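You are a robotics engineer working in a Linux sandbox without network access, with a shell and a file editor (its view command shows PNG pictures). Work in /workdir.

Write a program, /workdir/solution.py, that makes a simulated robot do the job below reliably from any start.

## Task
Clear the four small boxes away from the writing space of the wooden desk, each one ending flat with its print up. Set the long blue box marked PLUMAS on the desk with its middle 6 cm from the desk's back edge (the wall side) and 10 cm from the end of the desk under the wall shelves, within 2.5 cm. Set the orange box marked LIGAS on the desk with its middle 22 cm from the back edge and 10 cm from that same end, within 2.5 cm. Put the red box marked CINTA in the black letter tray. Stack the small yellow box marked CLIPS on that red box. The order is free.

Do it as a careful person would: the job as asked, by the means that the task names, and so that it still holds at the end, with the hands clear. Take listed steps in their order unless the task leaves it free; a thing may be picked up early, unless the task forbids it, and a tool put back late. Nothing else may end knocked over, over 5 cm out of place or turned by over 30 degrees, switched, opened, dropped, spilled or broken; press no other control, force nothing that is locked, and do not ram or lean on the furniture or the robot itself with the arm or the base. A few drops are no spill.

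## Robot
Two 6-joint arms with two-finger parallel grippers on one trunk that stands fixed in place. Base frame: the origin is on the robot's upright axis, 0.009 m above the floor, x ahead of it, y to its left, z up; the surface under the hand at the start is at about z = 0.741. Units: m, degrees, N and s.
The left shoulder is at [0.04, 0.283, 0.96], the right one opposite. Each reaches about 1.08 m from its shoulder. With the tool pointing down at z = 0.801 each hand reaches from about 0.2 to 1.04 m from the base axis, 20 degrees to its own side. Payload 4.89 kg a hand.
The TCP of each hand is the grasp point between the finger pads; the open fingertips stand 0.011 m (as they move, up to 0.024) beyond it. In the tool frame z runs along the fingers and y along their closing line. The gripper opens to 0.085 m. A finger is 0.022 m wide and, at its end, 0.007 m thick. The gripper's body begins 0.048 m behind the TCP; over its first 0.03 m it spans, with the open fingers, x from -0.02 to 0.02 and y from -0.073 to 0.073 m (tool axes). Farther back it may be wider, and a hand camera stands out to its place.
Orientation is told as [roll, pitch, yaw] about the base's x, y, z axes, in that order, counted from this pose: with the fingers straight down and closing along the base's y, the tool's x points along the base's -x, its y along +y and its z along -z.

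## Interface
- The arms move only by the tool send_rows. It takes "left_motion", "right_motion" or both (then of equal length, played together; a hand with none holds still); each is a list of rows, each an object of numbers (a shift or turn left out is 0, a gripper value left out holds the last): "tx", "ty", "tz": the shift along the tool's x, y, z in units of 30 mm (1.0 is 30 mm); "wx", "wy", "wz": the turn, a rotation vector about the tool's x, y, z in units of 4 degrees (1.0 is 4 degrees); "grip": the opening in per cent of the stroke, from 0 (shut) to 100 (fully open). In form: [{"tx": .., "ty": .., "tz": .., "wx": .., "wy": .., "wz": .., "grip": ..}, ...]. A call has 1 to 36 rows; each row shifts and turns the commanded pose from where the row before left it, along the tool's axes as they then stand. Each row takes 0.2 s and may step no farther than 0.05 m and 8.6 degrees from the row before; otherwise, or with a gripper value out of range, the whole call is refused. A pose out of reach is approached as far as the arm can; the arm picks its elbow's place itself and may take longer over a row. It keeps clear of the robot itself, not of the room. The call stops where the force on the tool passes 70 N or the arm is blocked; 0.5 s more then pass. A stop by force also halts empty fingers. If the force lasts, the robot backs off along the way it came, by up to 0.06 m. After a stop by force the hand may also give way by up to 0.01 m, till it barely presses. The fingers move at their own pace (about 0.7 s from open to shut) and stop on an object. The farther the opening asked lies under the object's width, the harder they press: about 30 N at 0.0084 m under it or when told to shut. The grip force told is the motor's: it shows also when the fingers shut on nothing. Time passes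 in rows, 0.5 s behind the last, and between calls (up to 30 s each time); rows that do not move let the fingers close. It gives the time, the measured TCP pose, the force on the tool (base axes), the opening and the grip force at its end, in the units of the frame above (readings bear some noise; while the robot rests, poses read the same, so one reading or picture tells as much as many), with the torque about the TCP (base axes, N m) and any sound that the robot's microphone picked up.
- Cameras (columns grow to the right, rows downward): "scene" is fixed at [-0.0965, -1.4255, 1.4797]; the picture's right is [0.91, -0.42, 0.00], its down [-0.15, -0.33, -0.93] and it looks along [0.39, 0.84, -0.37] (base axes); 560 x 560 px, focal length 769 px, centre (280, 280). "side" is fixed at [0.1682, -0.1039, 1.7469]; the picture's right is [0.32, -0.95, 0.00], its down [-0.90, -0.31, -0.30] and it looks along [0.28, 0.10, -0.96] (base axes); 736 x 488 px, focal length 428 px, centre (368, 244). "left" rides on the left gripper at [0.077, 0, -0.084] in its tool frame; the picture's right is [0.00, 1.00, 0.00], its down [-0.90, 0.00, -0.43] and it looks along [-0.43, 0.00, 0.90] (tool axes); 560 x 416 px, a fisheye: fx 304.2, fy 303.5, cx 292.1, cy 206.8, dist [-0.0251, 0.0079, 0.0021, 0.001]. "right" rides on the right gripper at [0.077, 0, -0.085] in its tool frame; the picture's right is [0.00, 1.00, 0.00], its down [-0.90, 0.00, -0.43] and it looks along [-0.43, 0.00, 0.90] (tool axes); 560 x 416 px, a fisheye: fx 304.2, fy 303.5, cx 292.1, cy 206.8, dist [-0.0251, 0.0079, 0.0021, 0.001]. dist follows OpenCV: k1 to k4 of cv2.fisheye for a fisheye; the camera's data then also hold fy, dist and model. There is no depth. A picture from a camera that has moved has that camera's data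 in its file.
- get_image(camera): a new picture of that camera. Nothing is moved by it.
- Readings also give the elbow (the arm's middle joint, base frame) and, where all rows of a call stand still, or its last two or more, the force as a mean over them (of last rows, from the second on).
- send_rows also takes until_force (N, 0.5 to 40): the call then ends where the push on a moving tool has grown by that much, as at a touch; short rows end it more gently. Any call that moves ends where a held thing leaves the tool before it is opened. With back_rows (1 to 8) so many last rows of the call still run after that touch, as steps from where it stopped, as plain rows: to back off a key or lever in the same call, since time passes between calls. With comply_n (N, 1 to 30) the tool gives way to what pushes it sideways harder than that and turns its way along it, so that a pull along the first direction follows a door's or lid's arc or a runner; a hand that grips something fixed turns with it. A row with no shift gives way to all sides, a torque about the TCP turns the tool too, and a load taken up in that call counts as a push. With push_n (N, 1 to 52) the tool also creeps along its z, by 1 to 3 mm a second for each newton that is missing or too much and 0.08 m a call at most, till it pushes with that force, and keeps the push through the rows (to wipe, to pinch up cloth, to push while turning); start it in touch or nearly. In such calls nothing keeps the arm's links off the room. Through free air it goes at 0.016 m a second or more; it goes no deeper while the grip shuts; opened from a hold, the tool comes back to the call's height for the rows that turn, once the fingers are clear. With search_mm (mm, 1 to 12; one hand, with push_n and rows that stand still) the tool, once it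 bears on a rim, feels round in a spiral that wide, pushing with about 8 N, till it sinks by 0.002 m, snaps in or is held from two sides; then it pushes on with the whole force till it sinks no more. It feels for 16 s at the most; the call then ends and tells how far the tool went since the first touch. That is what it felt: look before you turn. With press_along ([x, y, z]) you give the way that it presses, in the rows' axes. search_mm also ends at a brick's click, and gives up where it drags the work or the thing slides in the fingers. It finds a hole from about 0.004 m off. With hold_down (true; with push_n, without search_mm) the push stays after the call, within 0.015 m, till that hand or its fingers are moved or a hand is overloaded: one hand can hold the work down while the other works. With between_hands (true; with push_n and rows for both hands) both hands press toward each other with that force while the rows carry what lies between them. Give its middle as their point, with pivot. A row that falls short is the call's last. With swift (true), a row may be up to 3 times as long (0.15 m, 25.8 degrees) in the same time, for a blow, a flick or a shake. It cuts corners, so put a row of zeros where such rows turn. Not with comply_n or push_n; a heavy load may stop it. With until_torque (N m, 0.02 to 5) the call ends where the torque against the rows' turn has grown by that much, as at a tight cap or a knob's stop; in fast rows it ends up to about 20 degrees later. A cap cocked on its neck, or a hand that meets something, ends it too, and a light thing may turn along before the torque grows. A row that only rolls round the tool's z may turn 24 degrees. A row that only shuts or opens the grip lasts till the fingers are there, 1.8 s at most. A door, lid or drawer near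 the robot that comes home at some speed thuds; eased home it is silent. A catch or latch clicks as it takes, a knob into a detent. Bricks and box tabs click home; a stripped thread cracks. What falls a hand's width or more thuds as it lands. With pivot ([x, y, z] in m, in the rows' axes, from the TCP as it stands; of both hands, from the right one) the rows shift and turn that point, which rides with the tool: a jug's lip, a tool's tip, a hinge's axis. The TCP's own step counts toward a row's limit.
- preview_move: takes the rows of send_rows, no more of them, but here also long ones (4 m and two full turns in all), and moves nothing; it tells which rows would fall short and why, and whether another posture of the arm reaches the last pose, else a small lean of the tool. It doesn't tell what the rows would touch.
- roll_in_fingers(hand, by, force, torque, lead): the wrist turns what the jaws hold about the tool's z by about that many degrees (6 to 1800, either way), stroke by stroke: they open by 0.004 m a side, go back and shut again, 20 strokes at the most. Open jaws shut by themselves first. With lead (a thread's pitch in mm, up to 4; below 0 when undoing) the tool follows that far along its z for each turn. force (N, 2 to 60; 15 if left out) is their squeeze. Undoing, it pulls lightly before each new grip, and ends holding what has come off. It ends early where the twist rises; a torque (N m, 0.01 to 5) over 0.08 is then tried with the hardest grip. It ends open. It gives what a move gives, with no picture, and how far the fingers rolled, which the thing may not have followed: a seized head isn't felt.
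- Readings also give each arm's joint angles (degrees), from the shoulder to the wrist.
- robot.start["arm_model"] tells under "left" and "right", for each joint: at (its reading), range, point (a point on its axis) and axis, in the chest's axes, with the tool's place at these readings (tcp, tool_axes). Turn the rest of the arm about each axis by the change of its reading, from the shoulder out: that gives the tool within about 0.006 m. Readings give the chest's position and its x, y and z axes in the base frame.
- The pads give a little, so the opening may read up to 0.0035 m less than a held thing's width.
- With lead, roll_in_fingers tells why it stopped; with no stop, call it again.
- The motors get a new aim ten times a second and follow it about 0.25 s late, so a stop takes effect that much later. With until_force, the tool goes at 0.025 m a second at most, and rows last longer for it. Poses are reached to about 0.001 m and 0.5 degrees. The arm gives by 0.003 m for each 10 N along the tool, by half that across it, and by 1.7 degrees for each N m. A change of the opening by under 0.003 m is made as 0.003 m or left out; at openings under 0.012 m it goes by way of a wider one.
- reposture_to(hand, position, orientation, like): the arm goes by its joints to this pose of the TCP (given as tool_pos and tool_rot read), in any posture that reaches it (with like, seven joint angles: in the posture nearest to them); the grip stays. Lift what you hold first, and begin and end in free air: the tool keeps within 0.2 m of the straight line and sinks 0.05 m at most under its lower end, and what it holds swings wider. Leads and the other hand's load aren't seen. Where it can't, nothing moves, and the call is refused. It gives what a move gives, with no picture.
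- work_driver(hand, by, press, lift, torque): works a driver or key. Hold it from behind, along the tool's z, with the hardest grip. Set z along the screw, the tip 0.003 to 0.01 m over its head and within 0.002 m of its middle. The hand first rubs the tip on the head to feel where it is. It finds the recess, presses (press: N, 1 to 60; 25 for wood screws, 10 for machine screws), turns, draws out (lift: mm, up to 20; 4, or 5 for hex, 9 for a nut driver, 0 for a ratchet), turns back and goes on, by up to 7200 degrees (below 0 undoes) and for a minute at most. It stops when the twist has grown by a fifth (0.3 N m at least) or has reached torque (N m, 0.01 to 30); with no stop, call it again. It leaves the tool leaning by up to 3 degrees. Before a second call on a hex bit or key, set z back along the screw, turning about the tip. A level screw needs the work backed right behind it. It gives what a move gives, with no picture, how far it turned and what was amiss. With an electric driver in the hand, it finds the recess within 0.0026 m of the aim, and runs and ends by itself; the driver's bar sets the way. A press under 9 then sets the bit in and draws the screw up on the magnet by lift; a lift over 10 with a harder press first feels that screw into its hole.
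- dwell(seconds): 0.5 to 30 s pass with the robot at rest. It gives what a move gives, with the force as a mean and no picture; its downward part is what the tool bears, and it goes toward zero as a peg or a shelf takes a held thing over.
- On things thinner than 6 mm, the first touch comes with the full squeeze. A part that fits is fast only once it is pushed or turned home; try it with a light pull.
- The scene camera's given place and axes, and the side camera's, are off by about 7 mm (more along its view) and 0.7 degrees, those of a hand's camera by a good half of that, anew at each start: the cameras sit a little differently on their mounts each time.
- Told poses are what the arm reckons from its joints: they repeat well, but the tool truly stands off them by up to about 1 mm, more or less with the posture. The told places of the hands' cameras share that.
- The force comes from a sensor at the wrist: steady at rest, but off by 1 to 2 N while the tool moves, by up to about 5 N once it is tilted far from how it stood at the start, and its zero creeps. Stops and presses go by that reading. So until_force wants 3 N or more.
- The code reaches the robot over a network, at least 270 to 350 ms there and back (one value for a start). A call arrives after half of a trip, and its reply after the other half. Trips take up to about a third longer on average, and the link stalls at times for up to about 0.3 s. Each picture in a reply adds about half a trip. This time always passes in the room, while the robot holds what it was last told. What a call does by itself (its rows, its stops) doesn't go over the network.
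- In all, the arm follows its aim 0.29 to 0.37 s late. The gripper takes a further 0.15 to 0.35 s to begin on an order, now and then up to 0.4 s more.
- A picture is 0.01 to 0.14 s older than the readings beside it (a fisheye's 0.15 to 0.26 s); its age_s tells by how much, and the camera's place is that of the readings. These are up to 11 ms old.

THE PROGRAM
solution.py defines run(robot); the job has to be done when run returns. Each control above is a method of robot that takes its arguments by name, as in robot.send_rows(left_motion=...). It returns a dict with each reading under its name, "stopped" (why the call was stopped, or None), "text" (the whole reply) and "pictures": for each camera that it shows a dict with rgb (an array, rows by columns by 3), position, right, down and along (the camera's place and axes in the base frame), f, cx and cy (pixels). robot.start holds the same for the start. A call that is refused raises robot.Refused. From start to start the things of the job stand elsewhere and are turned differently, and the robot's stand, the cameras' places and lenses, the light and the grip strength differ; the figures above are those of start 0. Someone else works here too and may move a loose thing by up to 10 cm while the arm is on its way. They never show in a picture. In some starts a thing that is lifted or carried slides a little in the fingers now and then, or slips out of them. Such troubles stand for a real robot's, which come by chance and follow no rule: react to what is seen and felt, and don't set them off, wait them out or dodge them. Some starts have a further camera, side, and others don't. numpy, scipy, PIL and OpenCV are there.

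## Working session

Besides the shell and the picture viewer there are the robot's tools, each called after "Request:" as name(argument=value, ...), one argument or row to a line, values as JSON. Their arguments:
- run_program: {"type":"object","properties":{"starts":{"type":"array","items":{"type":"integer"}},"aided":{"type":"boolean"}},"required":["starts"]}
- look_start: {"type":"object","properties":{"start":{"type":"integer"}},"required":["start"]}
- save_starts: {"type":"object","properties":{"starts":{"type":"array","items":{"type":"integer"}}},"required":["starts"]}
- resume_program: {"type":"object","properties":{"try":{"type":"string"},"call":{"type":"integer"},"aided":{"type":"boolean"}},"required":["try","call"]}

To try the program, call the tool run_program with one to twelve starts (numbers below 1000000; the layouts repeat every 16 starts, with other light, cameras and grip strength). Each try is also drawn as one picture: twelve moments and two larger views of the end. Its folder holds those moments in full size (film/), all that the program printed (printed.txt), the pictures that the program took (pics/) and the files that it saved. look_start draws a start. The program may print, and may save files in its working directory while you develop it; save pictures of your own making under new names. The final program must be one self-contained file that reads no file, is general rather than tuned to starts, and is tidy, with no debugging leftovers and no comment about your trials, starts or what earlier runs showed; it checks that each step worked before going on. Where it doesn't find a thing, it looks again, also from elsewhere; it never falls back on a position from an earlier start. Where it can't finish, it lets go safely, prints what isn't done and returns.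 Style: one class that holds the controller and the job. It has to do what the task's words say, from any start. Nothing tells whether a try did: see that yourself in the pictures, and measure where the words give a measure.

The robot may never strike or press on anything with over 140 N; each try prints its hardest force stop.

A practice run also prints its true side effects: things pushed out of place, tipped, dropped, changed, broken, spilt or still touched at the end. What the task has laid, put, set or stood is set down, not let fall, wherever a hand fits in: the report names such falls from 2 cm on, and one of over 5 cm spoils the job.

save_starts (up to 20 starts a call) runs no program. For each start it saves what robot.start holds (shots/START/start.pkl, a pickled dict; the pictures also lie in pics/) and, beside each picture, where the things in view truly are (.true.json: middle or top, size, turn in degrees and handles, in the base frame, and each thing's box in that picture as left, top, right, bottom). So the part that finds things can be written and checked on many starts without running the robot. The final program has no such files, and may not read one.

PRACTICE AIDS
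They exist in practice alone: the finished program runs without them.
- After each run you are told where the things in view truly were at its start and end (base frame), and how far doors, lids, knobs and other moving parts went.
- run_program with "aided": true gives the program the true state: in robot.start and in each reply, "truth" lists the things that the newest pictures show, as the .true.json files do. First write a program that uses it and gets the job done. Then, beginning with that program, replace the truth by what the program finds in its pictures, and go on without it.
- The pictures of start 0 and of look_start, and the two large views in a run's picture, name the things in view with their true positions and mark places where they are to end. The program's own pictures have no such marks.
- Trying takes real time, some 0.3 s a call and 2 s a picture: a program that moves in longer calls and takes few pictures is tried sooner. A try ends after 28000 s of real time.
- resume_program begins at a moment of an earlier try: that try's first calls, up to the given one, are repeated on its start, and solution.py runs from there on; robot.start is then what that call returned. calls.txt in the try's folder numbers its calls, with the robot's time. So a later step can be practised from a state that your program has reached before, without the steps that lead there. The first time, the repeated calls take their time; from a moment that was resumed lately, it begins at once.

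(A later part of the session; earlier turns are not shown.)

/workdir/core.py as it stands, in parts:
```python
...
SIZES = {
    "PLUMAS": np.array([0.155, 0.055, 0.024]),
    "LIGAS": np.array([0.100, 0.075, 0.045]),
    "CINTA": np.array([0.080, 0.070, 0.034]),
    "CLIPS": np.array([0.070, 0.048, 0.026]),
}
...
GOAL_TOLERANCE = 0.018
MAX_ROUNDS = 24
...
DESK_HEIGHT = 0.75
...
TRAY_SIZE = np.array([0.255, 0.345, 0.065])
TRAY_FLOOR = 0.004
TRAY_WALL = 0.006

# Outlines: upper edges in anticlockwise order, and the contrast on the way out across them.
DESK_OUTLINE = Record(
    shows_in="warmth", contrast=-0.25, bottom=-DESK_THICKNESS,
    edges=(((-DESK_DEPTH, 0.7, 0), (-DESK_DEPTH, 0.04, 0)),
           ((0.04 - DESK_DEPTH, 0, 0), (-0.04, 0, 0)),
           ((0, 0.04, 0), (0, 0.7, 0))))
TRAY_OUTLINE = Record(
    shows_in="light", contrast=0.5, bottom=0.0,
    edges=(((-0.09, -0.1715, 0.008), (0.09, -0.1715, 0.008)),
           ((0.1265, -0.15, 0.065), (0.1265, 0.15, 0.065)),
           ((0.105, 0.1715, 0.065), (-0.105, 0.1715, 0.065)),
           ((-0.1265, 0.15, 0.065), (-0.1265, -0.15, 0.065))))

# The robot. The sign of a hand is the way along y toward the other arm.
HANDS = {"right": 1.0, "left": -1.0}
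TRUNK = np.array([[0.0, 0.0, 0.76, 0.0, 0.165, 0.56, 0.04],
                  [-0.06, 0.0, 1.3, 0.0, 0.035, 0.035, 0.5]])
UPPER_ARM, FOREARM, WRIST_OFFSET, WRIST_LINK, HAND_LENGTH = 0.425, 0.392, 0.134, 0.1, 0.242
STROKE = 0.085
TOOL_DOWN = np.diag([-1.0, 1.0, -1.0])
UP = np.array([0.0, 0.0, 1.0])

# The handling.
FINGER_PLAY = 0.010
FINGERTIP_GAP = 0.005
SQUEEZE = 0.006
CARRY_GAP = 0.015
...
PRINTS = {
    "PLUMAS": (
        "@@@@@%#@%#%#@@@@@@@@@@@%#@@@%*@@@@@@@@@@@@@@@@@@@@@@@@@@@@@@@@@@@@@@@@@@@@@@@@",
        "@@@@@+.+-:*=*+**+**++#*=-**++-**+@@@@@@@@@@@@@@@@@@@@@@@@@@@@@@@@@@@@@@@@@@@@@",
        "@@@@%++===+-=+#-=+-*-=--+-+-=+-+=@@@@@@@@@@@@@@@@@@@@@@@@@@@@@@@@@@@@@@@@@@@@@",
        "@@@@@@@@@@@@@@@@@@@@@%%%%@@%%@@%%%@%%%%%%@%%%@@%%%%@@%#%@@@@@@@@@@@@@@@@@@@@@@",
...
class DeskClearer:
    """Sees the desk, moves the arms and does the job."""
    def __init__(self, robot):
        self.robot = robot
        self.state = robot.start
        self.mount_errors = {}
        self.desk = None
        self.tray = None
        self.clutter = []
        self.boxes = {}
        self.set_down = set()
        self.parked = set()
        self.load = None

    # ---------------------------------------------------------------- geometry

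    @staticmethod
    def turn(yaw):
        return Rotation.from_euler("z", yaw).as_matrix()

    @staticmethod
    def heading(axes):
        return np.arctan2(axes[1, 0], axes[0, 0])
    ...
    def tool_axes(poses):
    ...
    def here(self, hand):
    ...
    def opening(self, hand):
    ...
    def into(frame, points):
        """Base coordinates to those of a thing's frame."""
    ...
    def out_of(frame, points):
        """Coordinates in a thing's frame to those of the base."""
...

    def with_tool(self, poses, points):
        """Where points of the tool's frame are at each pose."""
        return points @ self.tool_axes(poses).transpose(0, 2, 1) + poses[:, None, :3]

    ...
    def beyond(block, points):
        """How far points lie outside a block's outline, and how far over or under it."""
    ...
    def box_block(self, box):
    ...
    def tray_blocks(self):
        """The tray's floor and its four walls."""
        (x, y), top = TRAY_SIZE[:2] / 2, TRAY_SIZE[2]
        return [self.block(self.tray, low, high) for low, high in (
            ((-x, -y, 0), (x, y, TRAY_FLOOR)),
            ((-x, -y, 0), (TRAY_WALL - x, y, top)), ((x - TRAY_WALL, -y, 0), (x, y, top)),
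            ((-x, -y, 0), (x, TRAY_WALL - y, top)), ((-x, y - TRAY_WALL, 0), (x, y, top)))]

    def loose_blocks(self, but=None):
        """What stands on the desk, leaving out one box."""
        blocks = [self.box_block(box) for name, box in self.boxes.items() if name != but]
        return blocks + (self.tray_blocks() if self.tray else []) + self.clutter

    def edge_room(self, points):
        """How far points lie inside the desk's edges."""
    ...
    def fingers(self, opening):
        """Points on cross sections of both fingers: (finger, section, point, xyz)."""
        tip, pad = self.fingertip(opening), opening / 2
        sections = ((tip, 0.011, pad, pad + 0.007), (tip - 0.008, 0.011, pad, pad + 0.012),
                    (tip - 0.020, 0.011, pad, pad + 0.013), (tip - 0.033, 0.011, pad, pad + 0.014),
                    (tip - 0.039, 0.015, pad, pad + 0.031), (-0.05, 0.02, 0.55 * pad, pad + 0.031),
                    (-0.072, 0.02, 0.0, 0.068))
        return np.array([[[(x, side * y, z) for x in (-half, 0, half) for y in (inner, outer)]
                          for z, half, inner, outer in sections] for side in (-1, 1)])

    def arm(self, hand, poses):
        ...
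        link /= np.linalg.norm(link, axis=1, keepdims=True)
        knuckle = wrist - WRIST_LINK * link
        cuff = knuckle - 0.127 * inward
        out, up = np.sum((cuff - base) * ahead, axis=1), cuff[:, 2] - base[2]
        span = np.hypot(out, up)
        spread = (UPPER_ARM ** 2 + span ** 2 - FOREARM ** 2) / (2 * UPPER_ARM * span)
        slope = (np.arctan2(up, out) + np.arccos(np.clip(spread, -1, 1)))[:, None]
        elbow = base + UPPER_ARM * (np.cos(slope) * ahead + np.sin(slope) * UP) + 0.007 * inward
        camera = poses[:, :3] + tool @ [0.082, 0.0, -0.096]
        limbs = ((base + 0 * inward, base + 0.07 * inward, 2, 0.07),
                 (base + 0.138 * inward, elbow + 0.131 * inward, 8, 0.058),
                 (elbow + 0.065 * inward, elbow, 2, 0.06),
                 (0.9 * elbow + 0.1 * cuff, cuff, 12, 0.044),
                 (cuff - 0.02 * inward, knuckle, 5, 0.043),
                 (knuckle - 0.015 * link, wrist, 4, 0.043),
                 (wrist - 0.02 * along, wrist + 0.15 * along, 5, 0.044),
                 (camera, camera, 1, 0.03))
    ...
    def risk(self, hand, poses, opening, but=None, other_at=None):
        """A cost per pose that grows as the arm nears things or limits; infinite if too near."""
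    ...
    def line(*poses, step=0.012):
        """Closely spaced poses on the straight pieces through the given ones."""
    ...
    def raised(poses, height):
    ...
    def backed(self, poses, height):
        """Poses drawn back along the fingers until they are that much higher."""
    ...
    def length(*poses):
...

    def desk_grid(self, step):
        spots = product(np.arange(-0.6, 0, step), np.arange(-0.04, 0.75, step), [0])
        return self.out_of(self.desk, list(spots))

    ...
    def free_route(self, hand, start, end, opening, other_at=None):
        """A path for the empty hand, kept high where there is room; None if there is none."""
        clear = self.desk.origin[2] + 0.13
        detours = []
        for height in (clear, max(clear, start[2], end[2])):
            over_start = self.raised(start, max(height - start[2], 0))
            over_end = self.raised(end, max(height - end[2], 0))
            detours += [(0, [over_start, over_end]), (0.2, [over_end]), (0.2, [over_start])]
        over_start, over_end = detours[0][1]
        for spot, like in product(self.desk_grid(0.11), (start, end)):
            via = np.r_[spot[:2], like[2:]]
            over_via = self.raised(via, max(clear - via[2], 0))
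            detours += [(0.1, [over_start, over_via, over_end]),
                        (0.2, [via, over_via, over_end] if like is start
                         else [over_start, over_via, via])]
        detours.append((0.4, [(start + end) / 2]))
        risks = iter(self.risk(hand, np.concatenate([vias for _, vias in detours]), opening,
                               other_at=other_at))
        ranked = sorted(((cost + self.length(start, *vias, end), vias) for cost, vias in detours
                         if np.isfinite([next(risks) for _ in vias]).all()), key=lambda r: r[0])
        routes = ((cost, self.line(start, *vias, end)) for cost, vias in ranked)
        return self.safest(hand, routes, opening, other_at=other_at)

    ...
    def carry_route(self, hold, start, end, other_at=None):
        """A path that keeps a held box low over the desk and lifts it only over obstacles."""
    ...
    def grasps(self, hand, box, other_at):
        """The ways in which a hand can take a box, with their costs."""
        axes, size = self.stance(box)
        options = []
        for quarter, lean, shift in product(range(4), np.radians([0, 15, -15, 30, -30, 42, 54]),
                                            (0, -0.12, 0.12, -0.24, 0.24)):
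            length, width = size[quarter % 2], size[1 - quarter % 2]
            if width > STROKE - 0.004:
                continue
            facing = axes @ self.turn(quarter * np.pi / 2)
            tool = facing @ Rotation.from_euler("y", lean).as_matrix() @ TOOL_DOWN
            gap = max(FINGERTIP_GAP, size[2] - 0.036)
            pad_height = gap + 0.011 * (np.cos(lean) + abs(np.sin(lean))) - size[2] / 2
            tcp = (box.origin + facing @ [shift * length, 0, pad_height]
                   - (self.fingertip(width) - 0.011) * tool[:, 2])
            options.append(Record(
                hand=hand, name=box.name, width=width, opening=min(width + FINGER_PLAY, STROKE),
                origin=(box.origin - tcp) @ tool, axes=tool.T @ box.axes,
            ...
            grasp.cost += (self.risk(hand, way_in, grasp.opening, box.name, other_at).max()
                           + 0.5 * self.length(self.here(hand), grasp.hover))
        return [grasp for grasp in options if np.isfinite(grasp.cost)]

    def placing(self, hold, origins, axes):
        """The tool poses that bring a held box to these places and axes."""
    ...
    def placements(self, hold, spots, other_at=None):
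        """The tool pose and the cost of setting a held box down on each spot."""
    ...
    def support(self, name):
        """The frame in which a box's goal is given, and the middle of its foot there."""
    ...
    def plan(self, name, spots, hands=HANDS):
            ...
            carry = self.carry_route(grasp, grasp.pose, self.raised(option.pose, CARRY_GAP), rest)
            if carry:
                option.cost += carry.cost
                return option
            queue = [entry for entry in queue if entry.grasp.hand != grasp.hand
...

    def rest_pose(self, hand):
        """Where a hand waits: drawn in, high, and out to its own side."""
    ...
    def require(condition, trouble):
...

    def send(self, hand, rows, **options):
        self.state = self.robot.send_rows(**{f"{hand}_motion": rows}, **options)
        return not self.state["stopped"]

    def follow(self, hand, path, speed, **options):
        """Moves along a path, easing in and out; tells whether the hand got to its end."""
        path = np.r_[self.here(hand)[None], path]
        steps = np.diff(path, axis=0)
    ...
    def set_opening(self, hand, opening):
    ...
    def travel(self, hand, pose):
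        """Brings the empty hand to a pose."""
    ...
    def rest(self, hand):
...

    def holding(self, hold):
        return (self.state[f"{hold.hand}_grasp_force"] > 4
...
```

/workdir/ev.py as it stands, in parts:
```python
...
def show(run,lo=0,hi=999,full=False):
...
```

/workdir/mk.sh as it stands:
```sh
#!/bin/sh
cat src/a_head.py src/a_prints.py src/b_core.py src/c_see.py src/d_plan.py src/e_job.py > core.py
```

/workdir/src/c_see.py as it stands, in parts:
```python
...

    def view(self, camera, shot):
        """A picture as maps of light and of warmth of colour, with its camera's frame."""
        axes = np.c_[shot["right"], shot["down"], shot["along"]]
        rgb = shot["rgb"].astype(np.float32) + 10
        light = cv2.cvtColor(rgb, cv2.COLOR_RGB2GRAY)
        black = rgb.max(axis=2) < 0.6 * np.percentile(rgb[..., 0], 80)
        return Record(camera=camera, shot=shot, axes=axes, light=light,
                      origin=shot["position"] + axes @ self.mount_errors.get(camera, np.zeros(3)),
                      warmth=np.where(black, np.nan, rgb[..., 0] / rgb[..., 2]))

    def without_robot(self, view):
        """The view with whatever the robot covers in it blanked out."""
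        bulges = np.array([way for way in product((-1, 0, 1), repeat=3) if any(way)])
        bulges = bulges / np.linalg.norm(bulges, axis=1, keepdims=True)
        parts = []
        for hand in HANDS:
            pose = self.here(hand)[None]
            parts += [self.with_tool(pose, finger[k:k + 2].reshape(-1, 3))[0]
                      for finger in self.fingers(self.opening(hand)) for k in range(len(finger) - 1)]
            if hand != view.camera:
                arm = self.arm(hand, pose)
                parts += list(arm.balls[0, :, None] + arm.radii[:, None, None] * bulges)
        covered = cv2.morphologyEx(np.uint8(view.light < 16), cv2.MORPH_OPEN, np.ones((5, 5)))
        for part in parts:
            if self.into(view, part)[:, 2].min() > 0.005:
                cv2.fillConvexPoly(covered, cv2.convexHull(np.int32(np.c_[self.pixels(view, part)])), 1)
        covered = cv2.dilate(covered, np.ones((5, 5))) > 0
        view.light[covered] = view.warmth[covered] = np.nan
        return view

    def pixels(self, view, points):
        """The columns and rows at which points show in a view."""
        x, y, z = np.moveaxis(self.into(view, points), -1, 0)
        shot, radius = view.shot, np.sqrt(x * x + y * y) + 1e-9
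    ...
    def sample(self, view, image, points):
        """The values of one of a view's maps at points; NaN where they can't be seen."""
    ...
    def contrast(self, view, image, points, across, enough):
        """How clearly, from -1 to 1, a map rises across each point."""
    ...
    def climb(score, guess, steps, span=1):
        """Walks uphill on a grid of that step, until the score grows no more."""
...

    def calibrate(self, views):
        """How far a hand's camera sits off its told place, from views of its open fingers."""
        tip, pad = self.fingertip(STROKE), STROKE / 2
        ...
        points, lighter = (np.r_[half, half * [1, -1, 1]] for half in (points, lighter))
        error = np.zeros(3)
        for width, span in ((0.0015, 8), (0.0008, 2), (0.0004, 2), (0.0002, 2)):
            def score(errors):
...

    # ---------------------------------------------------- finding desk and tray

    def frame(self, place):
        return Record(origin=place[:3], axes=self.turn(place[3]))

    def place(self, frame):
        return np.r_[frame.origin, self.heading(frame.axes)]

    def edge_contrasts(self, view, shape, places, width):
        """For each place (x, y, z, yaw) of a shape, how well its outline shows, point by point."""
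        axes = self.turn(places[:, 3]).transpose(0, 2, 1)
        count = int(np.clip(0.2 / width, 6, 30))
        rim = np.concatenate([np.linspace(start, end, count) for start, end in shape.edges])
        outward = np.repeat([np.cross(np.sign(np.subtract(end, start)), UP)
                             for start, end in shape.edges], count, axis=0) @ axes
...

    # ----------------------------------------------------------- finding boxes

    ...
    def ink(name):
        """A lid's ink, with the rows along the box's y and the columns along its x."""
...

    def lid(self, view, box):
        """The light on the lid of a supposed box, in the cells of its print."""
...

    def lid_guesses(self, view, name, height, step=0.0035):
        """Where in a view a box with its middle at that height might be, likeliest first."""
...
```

```bash
cd /workdir && python - <<'E'
import re
s=open('src/a_head.py').read()
s=s.replace('''TRAY_WALL = 0.006
''','''TRAY_WALL = 0.010
TRAY_LIP = 0.009
TRAY_MOUTH = 0.19
PHONE_SIZE = np.array([0.22, 0.22, 0.11])
''')
s=s.replace('''           ((-0.1265, 0.15, 0.065), (-0.1265, -0.15, 0.065))))
''','''           ((-0.1265, 0.15, 0.065), (-0.1265, -0.15, 0.065))))
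PHONE_OUTLINE = Record(
    shows_in="light", contrast=0.5, bottom=0.0,
    edges=(((-0.08, -0.1, 0.03), (0.08, -0.1, 0.03)),
           ((0.095, -0.08, 0.03), (0.095, 0.08, 0.03)),
           ((0.08, 0.1, 0.03), (-0.08, 0.1, 0.03)),
           ((-0.095, 0.08, 0.03), (-0.095, -0.08, 0.03))))

# Where on the desk the hands look first, and where else if something is missing.
SURVEY = ((-0.5, 0.12), (-0.08, 0.12), (-0.25, 0.5), (-0.5, 0.45))
SEARCH = ((-0.3, 0.05), (-0.15, 0.35), (-0.62, 0.28), (-0.4, 0.7), (-0.35, 0.28))
PRINT_MATCH = 0.8
''')
open('src/a_head.py','w').write(s)

s=open('src/b_core.py').read()
a=s.index("        self.mount_errors = {}"); b=s.index("    # ---------------------------------------------------------------- geometry")
s=s[:a]+'''        self.mounts = {camera: Record(error=np.zeros(3), quality=0.0)
                       for camera in robot.start["pictures"]}
        self.desk = self.tray = self.phone = None
        self.boxes = {}
        self.lost = set(SIZES)
        self.set_down = set()
        self.parked = []
        self.failed_poses = []
        self.hold = None

'''+s[b:]
s=s.replace('''for y in (inner, outer)]''','''
                           for y in np.linspace(inner, outer, 5)]''').replace("(-half, 0, half) \n","(-half, 0, half)\n")
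s=s.replace("(tip - 0.033, 0.011","(tip - 0.031, 0.011").replace("(tip - 0.039, 0.015","(tip - 0.037, 0.015")
a=s.index('''        """The tray's floor and its four walls."""'''); b=s.index("    def loose_blocks")
s=s[:a]+'''        """The tray's floor, its three walls, and the lip and posts of its open side."""
        (x, y), top, mouth = TRAY_SIZE[:2] / 2, TRAY_SIZE[2], TRAY_MOUTH / 2
        return [self.block(self.tray, low, high) for low, high in (
            ((-x, -y, 0), (x, y, TRAY_FLOOR)), ((-x, y - TRAY_WALL, 0), (x, y, top)),
            ((-x, -y, 0), (TRAY_WALL - x, y, top)), ((x - TRAY_WALL, -y, 0), (x, y, top)),
            ((-x, -y, 0), (x, TRAY_WALL - y, TRAY_LIP)),
            ((-x, -y, 0), (-mouth, TRAY_WALL - y, top)), ((mouth, -y, 0), (x, TRAY_WALL - y, top)))]

'''+s[b:]
s=s.replace('''        return blocks + (self.tray_blocks() if self.tray else []) + self.clutter
''','''        if self.phone:
            blocks.append(self.block(self.phone, PHONE_SIZE * [-0.5, -0.5, 0], PHONE_SIZE * [0.5, 0.5, 1]))
        return blocks + (self.tray_blocks() if self.tray else [])
''')
s=s.replace('''    def with_tool(''','''    def frame(self, place):
        """The upright frame at a place (x, y, z, yaw)."""
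        return Record(origin=place[:3], axes=self.turn(place[3]))

    def place(self, frame):
        return np.r_[frame.origin, self.heading(frame.axes)]

    def tool(self, hand):
        pose = self.here(hand)
        return Record(origin=pose[:3], axes=self.tool_axes(pose))

    def with_tool(''')
open('src/b_core.py','w').write(s)

s=open('src/c_see.py').read()
a=s.index("    def frame(self"); b=s.index("    def edge_contrasts"); s=s[:a]+s[b:]
a=s.index("    def view("); b=s.index("    def pixels(")
s=s[:a]+'''    def view(self, camera, shot):
        """A picture as maps of light and of warmth of colour, with the robot blanked out."""
        rgb = shot["rgb"].astype(np.float32) + 10
        black = rgb.max(axis=2) < 0.6 * np.percentile(rgb[..., 0], 80)
        view = Record(camera=camera, shot=shot, origin=np.array(shot["position"]),
                      axes=np.c_[shot["right"], shot["down"], shot["along"]],
                      light=cv2.cvtColor(rgb, cv2.COLOR_RGB2GRAY),
                      warmth=np.where(black, np.nan, rgb[..., 0] / rgb[..., 2]))
        if camera in HANDS and self.opening(camera) > STROKE - 0.0005:
            self.mounts[camera] = max(self.mounts[camera], self.mount(view), key=lambda m: m.quality)
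        view.origin = self.out_of(view, self.mounts[camera].error)
        covered = self.covered(view)
        view.light[covered] = view.warmth[covered] = np.nan
        return view

    def covered(self, view):
        """The pixels of a view that show the robot or lie outside the lens."""
        bulges = np.array([way for way in product((-1, 0, 1), repeat=3) if any(way)])
        bulges = bulges / np.linalg.norm(bulges, axis=1, keepdims=True)
        parts = []
        for hand in HANDS:
            for finger in self.out_of(self.tool(hand), self.fingers(self.opening(hand))):
                parts += list(np.concatenate([finger[:-1], finger[1:]], axis=1))
            if hand != view.camera:
                arm = self.arm(hand, self.here(hand)[None])
                parts += list(arm.balls[0, :, None] + arm.radii[:, None, None] * bulges)
        mask = cv2.morphologyEx(np.uint8(view.light < 16), cv2.MORPH_OPEN, np.ones((5, 5)))
        for part in parts:
            if self.into(view, part)[:, 2].min() > 0.005:
                cv2.fillConvexPoly(mask, cv2.convexHull(np.int32(np.c_[self.pixels(view, part)])), 1)
        return cv2.dilate(mask, np.ones((5, 5))) > 0

'''+s[b:]
s=s.replace('''    def calibrate(self, views):
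        """How far a hand's camera sits off its told place, from views of its open fingers."""''','''    def mount(self, view):
        """How far a hand's camera sits off its told place, from the edges of its open fingers."""''')
a=s.index("        error = np.zeros(3)\n"); b=s.index("    # ---------------------------------------------------- finding desk")
s=s[:a]+'''        tool, error = self.tool(view.camera), np.zeros(3)
        for width, span in ((0.0015, 8), (0.0008, 2), (0.0004, 2), (0.0002, 2)):
            def score(errors):
                seeming = self.out_of(tool, points) - (errors @ view.axes.T)[:, None]
                across = max(width, 0.0005) * lighter @ tool.axes.T
                return self.contrast(view, view.light, seeming, across, 0.6).mean(axis=1)
            error, quality = self.climb(score, error, [width] * 3, span)
        return Record(error=error, quality=quality)

'''+s[b:]
a=s.index("    def edge_contrasts"); b=s.index("    # ----------------------------------------------------------- finding boxes")
s=s[:a]+'''    def edge_scores(self, views, shape, places, width):
        """How well each edge of a shape shows in the views, for each place of the shape."""
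        axes = self.turn(places[:, 3]).transpose(0, 2, 1)
        count = int(np.clip(0.2 / width, 6, 30))
        edges = np.concatenate([np.linspace(start, end, count) for start, end in shape.edges])
        outward = np.repeat([np.cross(np.sign(np.subtract(end, start)), UP)
                             for start, end in shape.edges], count, axis=0) @ axes
        rim, scores = edges @ axes + places[:, None, :3], 0
        for view in views:
            side_shows = np.sum((view.origin - rim) * outward, axis=2, keepdims=True) > 0
            points = rim - side_shows * (edges[:, 2:] - shape.bottom) * UP
            scores += self.contrast(view, getattr(view, shape.shows_in), points,
                                    width * outward, shape.contrast)
        return scores.reshape(len(places), -1, count).mean(axis=2)

    def fit_outline(self, views, shape, place, widths=(0.024, 0.012, 0.006, 0.003)):
        """The frame near a place in which a shape's outline shows best, with its edges' scores."""
        for width in widths:
            def score(places):
                return self.edge_scores(views, shape, places, width).sum(axis=1)
            place, _ = self.climb(score, place, width / 3 * np.array([1, 1, 0, 4]))
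        found = self.frame(place)
        found.scores = self.edge_scores(views, shape, place[None], max(width, 0.008))[0]
        return found

    def find_outline(self, views, shape, places):
        """The best fit of a shape's outline that grows out of any of these places."""
        scores = self.edge_scores(views, shape, places, 0.033).sum(axis=1)
        fits = [self.fit_outline(views, shape, place, (0.024, 0.012))
                for place in places[np.argsort(-scores)[:12]]]
        return max(fits, key=lambda fit: fit.scores.sum())

    def find_desk(self, views):
        """The desk's frame, roughly; None unless its end and one of its long edges show."""
        places = np.array(list(product(np.arange(0.5, 1.3, 0.04), np.arange(-0.8, 0.2, 0.04),
                                       [DESK_HEIGHT], np.radians(np.arange(-60, 50, 5)))))
        desk = self.find_outline(views, DESK_OUTLINE, places)
        front, end, back = desk.scores
        return desk if end > 0.5 and front + back > 0.3 else None

    def find_on_desk(self, views, shape, spots):
        """The frame of a dark thing that stands near one of the spots; None if there is none."""
        places = np.array([[*spot, yaw] for spot in spots[self.edge_room(spots) > 0.06]
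                           for yaw in np.radians(np.arange(0, 360, 12))])
        found = self.fit_outline(views, shape, self.place(self.find_outline(views, shape, places)))
        return found if np.sort(found.scores)[1] > 0.3 and found.scores.sum() > 1.8 else None

'''+s[b:]
a=s.index("    def lid(self"); b=s.index("    def lid_guesses")
s=s[:a]+'''    def lid_points(self, box):
        """Points on a box's lid: (row, 3, column, 2, xyz) for the cells of its print."""
        rows, columns = len(PRINTS[box.name]), len(PRINTS[box.name][0])
        x, y = np.meshgrid(*((np.arange(n) + 0.5) / n - 0.5 for n in (2 * columns, 3 * rows)))
        points = self.out_of(box, np.dstack([x, y, 0 * x + 0.5]) * SIZES[box.name])
        return points.reshape(rows, 3, columns, 2, 3)

    def lid_light(self, view, box):
        return self.sample(view, view.light, self.lid_points(box)).mean(axis=(1, 3))

    def in_sight(self, view, box):
        """Which cells of a box's lid a view shows, neither hidden nor seen too flatly."""
        cells = self.lid_points(box).mean(axis=(1, 3))
        distances = np.linalg.norm(view.origin - cells, axis=2, keepdims=True)
        rays = (view.origin - cells) / distances
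        shown = np.isfinite(self.lid_light(view, box)) & (rays @ box.axes[:, 2] > 0.33)
        on_rays = cells + np.multiply.outer(np.arange(0.012, min(0.15, distances.min()), 0.006), rays)
        for block in self.loose_blocks(but=box.name):
            if shown.any() and self.beyond(block, box.origin)[0] < 0.2:
                shown &= (np.hypot(*self.beyond(block, on_rays)) > 0.002).all(axis=0)
        return ndimage.binary_erosion(shown)

    def fit_lid(self, view, box, least_shown):
        """The box shifted and turned until its print matches the view; None if it does not."""
        def moved(change):
            x, y, yaw, z, roll, pitch = np.pad(change, (0, 6 - len(change))) / 1000
            turn = Rotation.from_rotvec(20 * np.array([roll, pitch, yaw])).as_matrix()
            return Record(name=box.name, origin=box.origin + [x, y, z], axes=turn @ box.axes)

        def smoothed(cells, blur):
            total, weight = (ndimage.gaussian_filter(shown * part, blur / np.array([0.004, 0.002]),
                                                     mode="constant") for part in (cells, 1.0))
            return total[shown] / weight[shown]

        def pattern(cells, blur):
            cells = np.nan_to_num(cells, nan=128)
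            cells = smoothed(cells, blur) - 0.8 * smoothed(cells, 0.015)
            return (cells - cells.mean()) / (cells.std() + 1e-6)

        for blur, freedoms in ((0.003, 4), (0.0012, 6)):
            shown = self.in_sight(view, box)
            if shown.mean() < least_shown:
                return None
            wanted = pattern(-self.ink(box.name), blur)
            fit = least_squares(lambda change: pattern(self.lid_light(view, moved(change)), blur) - wanted,
                                np.zeros(freedoms), x_scale=3, ftol=1e-3, max_nfev=20)
            box = moved(fit.x)
        return box if 1 - np.mean(fit.fun ** 2) / 2 > PRINT_MATCH else None

'''+s[b:]
s+='''
    def find_box(self, view, name):
        """Searches a whole view for a box; None if it does not show."""
        feet = (0, TRAY_FLOOR + SIZES["CINTA"][2]) if name == "CLIPS" else (0,)
        guesses = (guess for foot in feet for guess in
                   self.lid_guesses(view, name, self.desk.origin[2] + foot + SIZES[name][2] / 2)[:3])
        return next(filter(None, (self.fit_lid(view, guess, 0.5) for guess in guesses)), None)

    def settled(self, view, box):
        """The box set exactly on what is under it, if it was seen to lie about flat on that."""
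        sight, half = box.origin - view.origin, SIZES[box.name][2] / 2
        tops = [block[2] + block[6] for block in self.loose_blocks(but=box.name)
                if self.beyond(block, box.origin)[0] == 0 and block[2] + block[6] < box.origin[2]]
        gap = box.origin[2] - half - max([self.desk.origin[2], *tops])
        doubt = 0.003 + 0.03 * sight @ sight
        if gap > doubt or np.arccos(min(box.axes[2, 2], 1)) > 15 * doubt:
            return box
        return Record(name=box.name, origin=box.origin - sight * gap / sight[2],
                      axes=self.turn(self.heading(box.axes)))

    def see_boxes(self, view):
        """Brings the boxes up to date with a view and returns those that were seen in it."""
        seen = {}
        for name in reversed(SIZES):
            box = None
            if name not in self.lost:
                if view.camera not in HANDS or self.in_sight(view, self.boxes[name]).mean() < 0.4:
                    continue
                box = self.fit_lid(view, self.boxes[name], 0.3)
            box = box or self.find_box(view, name)
            self.lost.add(name)
            if box:
                self.lost.remove(name)
                seen[name], self.boxes[name] = box, self.settled(view, box)
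        return seen

    def see_tray(self, view):
        """Follows the tray if a view shows it clearly and somewhere else."""
        spots = self.desk_grid(0.035)
        if self.tray:
            spots = spots[np.linalg.norm(spots - self.tray.origin, axis=1) < 0.14]
        found = self.find_on_desk([view], TRAY_OUTLINE, spots)
        if found and not (self.tray and found.scores.sum() < 0.6 + self.fit_outline(
                [view], TRAY_OUTLINE, self.place(self.tray), (0.006,)).scores.sum()):
            self.tray = found
'''
open('src/c_see.py','w').write(s)

s=open('src/d_plan.py').read()
s=s.replace('''    def desk_grid(self, step):
        spots = product(np.arange(-0.6, 0, step), np.arange(-0.04, 0.75, step), [0])''','''    def desk_grid(self, step, length=0.75):
        spots = product(np.arange(-0.6, 0, step), np.arange(-0.04, length, step), [0])''')
a=s.index("        clear = self.desk.origin[2] + 0.13"); b=s.index("        detours.append((0.4,")
s=s[:a]+'''        def over(pose, height):
            return self.raised(pose, max(self.desk.origin[2] + height - pose[2], 0))

        high, highest = 0.14, max(start[2], end[2]) - self.desk.origin[2]
        detours = []
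        for height in (high, max(high, highest)):
            first, last = over(start, height), over(end, height)
            detours += [(0, [first, last]), (0.2, [last]), (0.2, [first])]
        for spot in self.desk_grid(0.11):
            early, late = (np.r_[spot[:2], pose[2:]] for pose in (start, end))
            for cost, low in ((0.1, high), (0.15, 0.1), (0.2, 0)):
                detours += [
                    (cost, [over(start, low), over(early, low), over(early, high), over(end, high)]),
                    (cost, [over(start, high), over(late, high), over(late, low), over(end, low)])]
'''+s[b:]
s=s.replace('''                           + 0.5 * self.length(self.here(hand), grasp.hover))''','''                           + 0.5 * self.length(self.here(hand), grasp.hover)
                           + sum(5 for pose in self.failed_poses
                                 if self.length(pose, grasp.pose) < 0.025))''')
s=s.replace('''            if carry:
                option.cost += carry.cost
''','''            ways = ((self.here(grasp.hand), grasp.hover),
                    (self.backed(option.pose, grasp.height + 0.004), self.rest_pose(grasp.hand)))
            if carry and all(self.free_route(grasp.hand, *way, STROKE, rest) for way in ways):
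                option.cost += carry.cost
''')
s+='''
    def viewpoints(self, target):
        """Hands and poses from which a point shows well, clear of the fingers; best first."""
        yaw, lean, distance = np.array(list(product(
            np.radians(np.arange(-75, 76, 15)), np.radians([0, 15, 30]), (0.42, 0.33)))).T
        poses = np.c_[np.zeros((len(yaw), 4)), -lean, yaw]
        sight = CAMERA_PLACE + np.outer(distance, [-0.26, 0, 0.97])
        poses[:, :3] = target - np.einsum("nij,nj->ni", self.tool_axes(poses), sight)
        options = []
        for hand in HANDS:
            costs = (self.risk(hand, poses, STROKE, other_at=self.rest_pose(self.other(hand)))
                     + lean - 3 * distance + 0.3 * np.abs(yaw - self.heading(self.desk.axes))
                     + [self.length(self.here(hand), pose) for pose in poses])
            options += [(cost, hand, pose) for cost, pose in zip(costs, poses) if np.isfinite(cost)]
        return [option[1:] for option in sorted(options, key=lambda option: option[0])]
'''
open('src/d_plan.py','w').write(s)
s=open('src/a_head.py').read()
s=s.replace("STROKE = 0.085\n","STROKE = 0.085\nCAMERA_PLACE = np.array([0.082, 0.0, -0.096])\n")
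open('src/a_head.py','w').write(s)
s=open('src/b_core.py').read()
s=s.replace("tool @ [0.082, 0.0, -0.096]","tool @ CAMERA_PLACE")
open('src/b_core.py','w').write(s)

s=open('src/e_job.py').read()
s=s.replace('''    def send(self, hand, rows, **options):
        self.state = self.robot.send_rows(**{f"{hand}_motion": rows}, **options)
''','''    def send(self, hand, rows, **options):
        """Plays rows, unless a long run of them is out of reach; tells whether all were played."""
        motion = {f"{hand}_motion": rows}
        if len(rows) > 10 and "fall short" in self.robot.preview_move(**motion)["text"]:
            return False
        self.state = self.robot.send_rows(**motion, **options)
''')
a=s.index("    def holding(")
s=s[:a]+'''    def holding(self):
        hold = self.hold
        return bool(hold and self.state[f"{hold.hand}_grasp_force"] > 4
                    and abs(self.opening(hold.hand) - hold.width) < 0.0045)

    # ----------------------------------------------------------------- looking

    def take_view(self, camera):
        return self.view(camera, self.robot.get_image(camera=camera)["pictures"][camera])

    def look(self, camera):
        """Updates the tray and the boxes from a new picture; returns the boxes seen in it."""
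        view = self.take_view(camera)
        if camera in HANDS:
            self.see_tray(view)
        return self.see_boxes(view)

    def face(self, target):
        """Points a hand's camera at a point from above, and returns that hand."""
        for hand, pose in self.viewpoints(target)[:6]:
            self.rest(self.other(hand))
            if self.free_route(hand, self.here(hand), pose, self.opening(hand)):
                self.travel(hand, pose)
                return hand
        raise RuntimeError("no hand can get a look at the desk")

    def survey(self):
        """Finds the desk, the tray, the phone and the boxes."""
        views = [self.view(camera, shot) for camera, shot in self.robot.start["pictures"].items()]
        for _ in range(2):
            self.desk = self.desk or self.find_desk(views)
            if not self.desk:
                for hand in HANDS:
                    self.follow(hand, [self.here(hand) - [0.08, 0, 0, 0, 0, 0]], 0.1)
                views += [self.take_view(camera) for camera in self.mounts]
        self.desk = self.desk or self.find_desk(views)
        self.require(self.desk, "the desk was not found")

        views = [view for view in views if view.camera in HANDS]
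        feet = []
        for count, spot in enumerate(SURVEY + SEARCH, 1):
            views.append(self.take_view(self.face(self.out_of(self.desk, [*spot, 0]))))
            feet += [box.origin[2] - SIZES[name][2] / 2
                     for name, box in self.see_boxes(views[-1]).items()]
            place = self.place(self.desk)
            place[2] = np.median(feet or place[2])
            self.desk = self.fit_outline(views, DESK_OUTLINE, place)
            if count >= len(SURVEY):
                self.tray = self.find_on_desk(views, TRAY_OUTLINE, self.desk_grid(0.035))
                if self.tray and self.desk.scores[1:].min() > 0.4:
                    break
        self.require(self.desk.scores[1:].min() > 0.4, "the desk's corner could not be measured")
        spots = self.desk_grid(0.035, 1.0)
        if self.tray:
            spots = spots[np.linalg.norm(spots - self.tray.origin, axis=1) > 0.23]
        self.phone = self.find_on_desk(views, PHONE_OUTLINE, spots)

    def search(self):
        """Looks for what is missing: with the fixed cameras, then from one place after another."""
        for camera in self.mounts.keys() - HANDS.keys():
            self.look(camera)
        targets = [self.boxes[name].origin for name in self.boxes if name in self.lost]
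        for target in targets + [self.out_of(self.desk, [*spot, 0]) for spot in SEARCH + SURVEY]:
            if self.lost or not self.tray:
                self.look(self.face(target))

    def inspect(self):
        """Looks at all boxes afresh, from above."""
        unseen = set(SIZES) - self.lost
        for name in SIZES:
            if name in unseen:
                unseen -= {name, *self.look(self.face(self.boxes[name].origin))}

    # ----------------------------------------------------------------- the job

    def is_done(self, name):
        """Whether a box was set down and is known to lie flat in its place, print up."""
        frame, foot = self.support(name)
        if name in self.lost or name not in self.set_down or not frame:
            return False
        box = self.boxes[name]
        x, y, z = np.abs(self.into(frame, box.origin) - foot - UP * SIZES[name][2] / 2)
        if z > 0.01 or box.axes[2, 2] < np.cos(np.radians(8)):
            return False
        if name == "CINTA":
            return x < TRAY_SIZE[0] / 2 - 0.04 and y < TRAY_SIZE[1] / 2 - 0.05
        if name == "CLIPS":
            return self.is_done("CINTA") and np.hypot(x, y) < GOAL_TOLERANCE
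        return np.hypot(x, y) < GOAL_TOLERANCE

    def to_do(self):
        return [name for name in SIZES if not self.is_done(name)]

    def is_free(self, name):
        """Whether a box is known to be where it was seen, with no other box on top."""
        if name in self.lost:
            return False
        block = self.box_block(self.boxes[name])
        return not any(self.beyond(block, box.origin)[0] < 0.005 and box.origin[2] > block[2] + block[6]
                       for other, box in self.boxes.items() if other not in self.lost)

    def next_transfer(self):
        """The best transfer to a goal or, failing that, to a spare spot; None if there is none."""
        to_do = self.to_do()
        free = [name for name in to_do if self.is_free(name)]
        ready = [name for name in free
                 if self.support(name)[0] and not (name == "CLIPS" and "CINTA" in to_do)]
        for names, spots in ((ready, self.goal_spots),
                             ([name for name in free if ready and self.parked.count(name) < 2],
                              self.spare_spots)):
            plans = list(filter(None, (self.plan(name, spots(name)) for name in names)))
            for plan in plans:
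                name, plan.spots = plan.grasp.name, spots
                plan.cost += 6 * (name == "LIGAS" and "PLUMAS" in to_do) + 20 * self.parked.count(name)
            if plans:
                return min(plans, key=lambda plan: plan.cost)
        return None

    def aim(self, grasp, expected, slack):
        """The pose for a grasp after a new look, if the box is still about where it was."""
        self.require(grasp.name in self.look(grasp.hand), f"{grasp.name} is no longer there")
        box = self.boxes[grasp.name]
        pose = self.placing(grasp, box.origin, box.axes)
        self.require(self.length(pose, expected) < slack, f"{grasp.name} has moved")
        return pose

    def pick_up(self, grasp):
        """Takes hold of a box, looking at it again on the way down."""
        hand, name = grasp.hand, grasp.name
        self.rest(self.other(hand))
        self.travel(hand, grasp.hover)
        pose = self.aim(grasp, grasp.pose, 0.02)
        self.hold = grasp
        self.set_opening(hand, grasp.opening)
        self.require(self.follow(hand, [self.backed(pose, grasp.height + 0.008)], 0.1),
                     f"the hand was held up over {name}")
        pose = self.aim(grasp, pose, 0.01)
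        way_in = self.line(self.backed(pose, grasp.height + 0.006), pose)
        self.failed_poses.append(pose)
        self.require(np.isfinite(self.risk(hand, way_in, grasp.opening, name)).all(),
                     f"there is no room for the fingers at {name}")
        self.require(self.follow(hand, way_in, 0.05, until_force=6),
                     f"the fingers touched something at {name}")
        self.aim(grasp, pose, 0.008)
        self.set_down.discard(name)
        self.set_opening(hand, grasp.width - SQUEEZE)
        self.require(self.holding(), f"the fingers missed {name}")
        self.failed_poses.pop()

    def look_at_load(self):
        """Looks with the loaded hand and notes how the box now sits in its fingers."""
        hold, tool = self.hold, self.tool(self.hold.hand)
        self.boxes[hold.name] = Record(name=hold.name, origin=self.out_of(tool, hold.origin),
                                       axes=tool.axes @ hold.axes)
        self.lost.discard(hold.name)
        box = self.look(hold.hand).get(hold.name)
        if box and self.holding():
            hold.origin, hold.axes = self.into(tool, box.origin), tool.axes.T @ box.axes

    def carry(self, spots, pose):
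        """Brings the held box over the spot nearest a tool pose; returns the pose that lands it."""
        hold, hand = self.hold, self.hold.hand
        for _ in range(4):
            poses, costs = self.placements(hold, spots(hold.name))
            self.require(np.isfinite(costs).any(), f"there is no room to set {hold.name} down")
            pose = poses[np.argmin(costs + [30 * self.length(pose, other) for other in poses])]
            over = self.raised(pose, CARRY_GAP)
            if self.length(self.here(hand), over) < 0.006:
                return pose
            route = self.carry_route(hold, self.here(hand), over)
            self.require(route, f"there is no free way for {hold.name}")
            arrived = self.follow(hand, route.path, 0.14)
            self.look_at_load()
            self.require(self.holding(), f"{hold.name} slipped out of the fingers")
            self.require(arrived, f"the hand was held up with {hold.name}")
        raise RuntimeError(f"{hold.name} keeps shifting in the fingers")

    def put_down(self, spots, pose):
        """Carries the held box to a spot, lowers it until it touches, and opens the fingers."""
        hand, name = self.hold.hand, self.hold.name
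        pose = self.carry(spots, pose)
        self.follow(hand, [self.raised(pose, 0.01), self.raised(pose, -0.008)], 0.03, until_force=4)
        touched = self.state["stopped"] and self.here(hand)[2] < pose[2] + 0.008
        self.require(self.holding(), f"{name} slipped out of the fingers")
        self.require(touched, f"{name} did not come to rest where it should")
        self.set_down.add(name)
        self.release()

    def release(self):
        """Opens the fingers, draws them clear of the box and looks at it."""
        hold, tool = self.hold, self.tool(self.hold.hand)
        if self.holding():
            self.boxes[hold.name] = Record(name=hold.name, origin=self.out_of(tool, hold.origin),
                                           axes=tool.axes @ hold.axes)
        self.hold = None
        self.set_opening(hold.hand, hold.opening)
        way_out = self.line(self.here(hold.hand), self.backed(self.here(hold.hand), hold.height + 0.03))
        free = np.isfinite(self.risk(hold.hand, way_out, hold.opening, hold.name))
        if free.any():
            self.follow(hold.hand, way_out[free], 0.1)
        self.look(hold.hand)

    def let_go(self):
        """Frees the hand after a trouble; a box that it holds is set down nearby first."""
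        if self.holding():
            hand = self.hold.hand
            try:
                self.put_down(self.spare_spots, self.here(hand))
            except RuntimeError:
                if self.holding():
                    self.follow(hand, [self.raised(self.here(hand), -0.15)], 0.05, until_force=4)
        if self.hold:
            self.release()

    def work_a_round(self):
        """Makes one transfer; tells whether there may be more to do."""
        if not self.to_do():
            self.inspect()
        plan = self.next_transfer() if not self.lost else None
        if not plan and (self.lost or not self.tray):
            self.search()
            plan = self.next_transfer()
        if plan:
            self.pick_up(plan.grasp)
            if plan.spots == self.spare_spots:
                self.parked.append(plan.grasp.name)
            self.put_down(plan.spots, plan.pose)
        return bool(plan)

    def attempt(self, step, *arguments):
        """Runs a step and returns its result; after a trouble, tells of it and returns None."""
        try:
            return step(*arguments)
        except (RuntimeError, self.robot.Refused) as trouble:
            print(f"Trouble: {trouble}.")
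            return None

    def run(self):
        self.attempt(self.survey)
        if self.desk:
            for _ in range(MAX_ROUNDS):
                if self.attempt(self.work_a_round) is False:
                    break
                self.attempt(self.let_go)
            for hand in HANDS:
                self.attempt(self.rest, hand)
        to_do = self.to_do()
        print(f"Not done: {', '.join(to_do)}." if to_do else "All four boxes are in their places.")


def run(robot):
    DeskClearer(robot).run()
'''
open('src/e_job.py','w').write(s)
E
cat > src/y_log.py <<'E'


class _Logged:
    def __init__(self, robot):
        self._robot=robot; self.start=dict(robot.start); self.Refused=robot.Refused
        if NO_SIDE: self.start['pictures']={k:v for k,v in robot.start['pictures'].items() if k!='side'}
        self.log=[('start',{},robot.start,None)]; self.job=None
    def __getattr__(self, name):
        import copy
        f=getattr(self._robot,name)
        def call(**kw):
            b=copy.deepcopy({k:v for k,v in vars(self.job).items() if k not in('robot','state')})
            r=f(**kw); self.log.append((name,kw,r,b)); return r
        return call
def run(robot):
    import pickle, time, builtins
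    robot=_Logged(robot); job=robot.job=DeskClearer(robot); t=time.process_time()
    globals()['print']=lambda *a: builtins.print(len(robot.log)-1,*a)
    try: job.run()
    finally:
        robot.log.append(('end',{},{},{k:v for k,v in vars(job).items() if k not in('robot','state')}))
        pickle.dump(robot.log,open('log.pkl','wb'))
        print('cpu',round(time.process_time()-t))
NO_SIDE=True
E
./mk.sh; cat core.py src/y_log.py > solution.py; python -c "import solution"; wc -l core.py; df -h /workdir | tail -1
```

```text
1203 core.py
/dev/vda        252G  2.2G   79G   3% /
```

Request:
run_program(
  starts=[1,4],
  aided=true,
)

```text
start 1: the program ran to its end; ended at 348 s after 167 calls; force stops 0; side effects: none; picture: runs/008_start1/film.png
truly, at the start (base frame, m): pen box middle [0.453, -0.164, 0.762], turned -89.0 degrees; clerk desk top top [0.63, 0.761, 0.75], turned -89.0 degrees; rubber band box middle [0.562, 0.106, 0.773], turned -89.0 degrees; ink ribbon box middle [0.603, -0.236, 0.767], turned 47.0 degrees; letter tray middle [0.793, 0.086, 0.783], turned 176.0 degrees; paper clip box middle [0.44, 0.024, 0.763], turned 48.0 degrees; desk phone nine key middle [0.675, 0.377, 0.794], slid to -0.0 (shut 0.0, open 0.002); desk phone zero key middle [0.659, 0.4, 0.789], slid to -0.0 (shut 0.0, open 0.002); notepad middle [0.447, 0.425, 0.754], turned -9.0 degrees; desk phone middle [0.707, 0.428, 0.794], turned -99.0 degrees; handset middle [0.71, 0.492, 0.816], turned -99.0 degrees
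truly, at the end (base frame, m): pen box middle [0.902, -0.19, 0.762], turned -89.0 degrees; clerk desk top top [0.63, 0.761, 0.75], turned -89.0 degrees; rubber band box middle [0.747, -0.185, 0.773], turned -89.0 degrees; ink ribbon box middle [0.794, 0.084, 0.771], turned 86.0 degrees; letter tray middle [0.793, 0.086, 0.783], turned 176.0 degrees; paper clip box middle [0.793, 0.085, 0.801], turned 86.0 degrees; notepad middle [0.444, 0.438, 0.754], turned -8.0 degrees; handset middle [0.71, 0.492, 0.816], turned -99.0 degrees; desk phone zero key middle [0.659, 0.4, 0.789], slid to -0.0 (shut 0.0, open 0.002); desk phone nine key middle [0.675, 0.377, 0.794], slid to -0.0 (shut 0.0, open 0.002); pencil middle [0.756, 0.645, 0.84], turned -27.0 degrees; pen middle [0.76, 0.614, 0.825], turned 31.0 degrees; desk phone middle [0.707, 0.428, 0.794], turned -99.0 degrees; pen middle [0.784, 0.602, 0.825], turned 93.0 degrees; marker pen middle [0.786, 0.646, 0.822], turned 17.0 degrees; pencil middle [0.812, 0.614, 0.84], turned 152.0 degrees
truly, parts that move: desk phone nine key slides from 0 (shut) to 2 (open) mm: -0 at the start, -0 to -0 on the way, -0 at the end; desk phone zero key slides from 0 (shut) to 2 (open) mm: -0 at the start, -0 to -0 on the way, -0 at the end
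34 Trouble: CLIPS has moved.
62 Trouble: LIGAS is no longer there.
80 Trouble: LIGAS did not come to rest where it should.
107 Trouble: LIGAS did not come to rest where it should.
167 All four boxes are in their places.
168 cpu 54

start 4: the program ran to its end; ended at 109 s after 51 calls; force stops 0; side effects: none; picture: runs/008_start4/film.png
truly, at the start (base frame, m): pen box middle [0.423, -0.234, 0.77], turned -91.0 degrees; clerk desk top top [0.648, 0.742, 0.758], turned -91.0 degrees; rubber band box middle [0.382, 0.037, 0.781], turned -91.0 degrees; ink ribbon box middle [0.587, -0.191, 0.775], turned 178.0 degrees; letter tray middle [0.614, 0.122, 0.791], turned 92.0 degrees; paper clip box middle [0.431, -0.071, 0.771], turned 42.0 degrees; desk phone nine key middle [0.635, 0.392, 0.802], slid to -0.0 (shut 0.0, open 0.002); desk phone zero key middle [0.62, 0.415, 0.796], slid to -0.0 (shut 0.0, open 0.002); desk phone middle [0.669, 0.441, 0.801], turned -101.0 degrees
truly, at the end (base frame, m): pen box middle [0.899, -0.212, 0.77], turned -91.0 degrees; clerk desk top top [0.648, 0.742, 0.758], turned -91.0 degrees; rubber band box middle [0.382, 0.037, 0.781], turned -91.0 degrees; ink ribbon box middle [0.612, 0.125, 0.779], turned -178.0 degrees; letter tray middle [0.614, 0.122, 0.791], turned 92.0 degrees; paper clip box middle [0.431, -0.071, 0.771], turned 42.0 degrees; notepad middle [0.409, 0.446, 0.762], turned -11.0 degrees; handset middle [0.674, 0.505, 0.824], turned -101.0 degrees; desk phone zero key middle [0.62, 0.415, 0.796], slid to -0.0 (shut 0.0, open 0.002); desk phone nine key middle [0.635, 0.392, 0.802], slid to -0.0 (shut 0.0, open 0.002); pencil middle [0.724, 0.656, 0.848], turned -29.0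 degrees; pen middle [0.727, 0.625, 0.833], turned 29.0 degrees; desk phone middle [0.669, 0.441, 0.801], turned -101.0 degrees; pen middle [0.751, 0.612, 0.833], turned 91.0 degrees; marker pen middle [0.754, 0.656, 0.83], turned 16.0 degrees; pencil middle [0.78, 0.624, 0.848], turned 150.0 degrees
truly, parts that move: desk phone nine key slides from 0 (shut) to 2 (open) mm: -0 at the start, -0 to -0 on the way, -0 at the end; desk phone zero key slides from 0 (shut) to 2 (open) mm: -0 at the start, -0 to -0 on the way, -0 at the end; top desk pedestal drawer slides from 0 (shut) to 405 (open) mm: 0 at the start, 0 to 0 on the way, 0 at the end; middle desk pedestal drawer slides from 0 (shut) to 405 (open) mm: 0 at the start, 0 to 0 on the way, 0 at the end
51 Not done: LIGAS, CLIPS.
52 cpu 16
```

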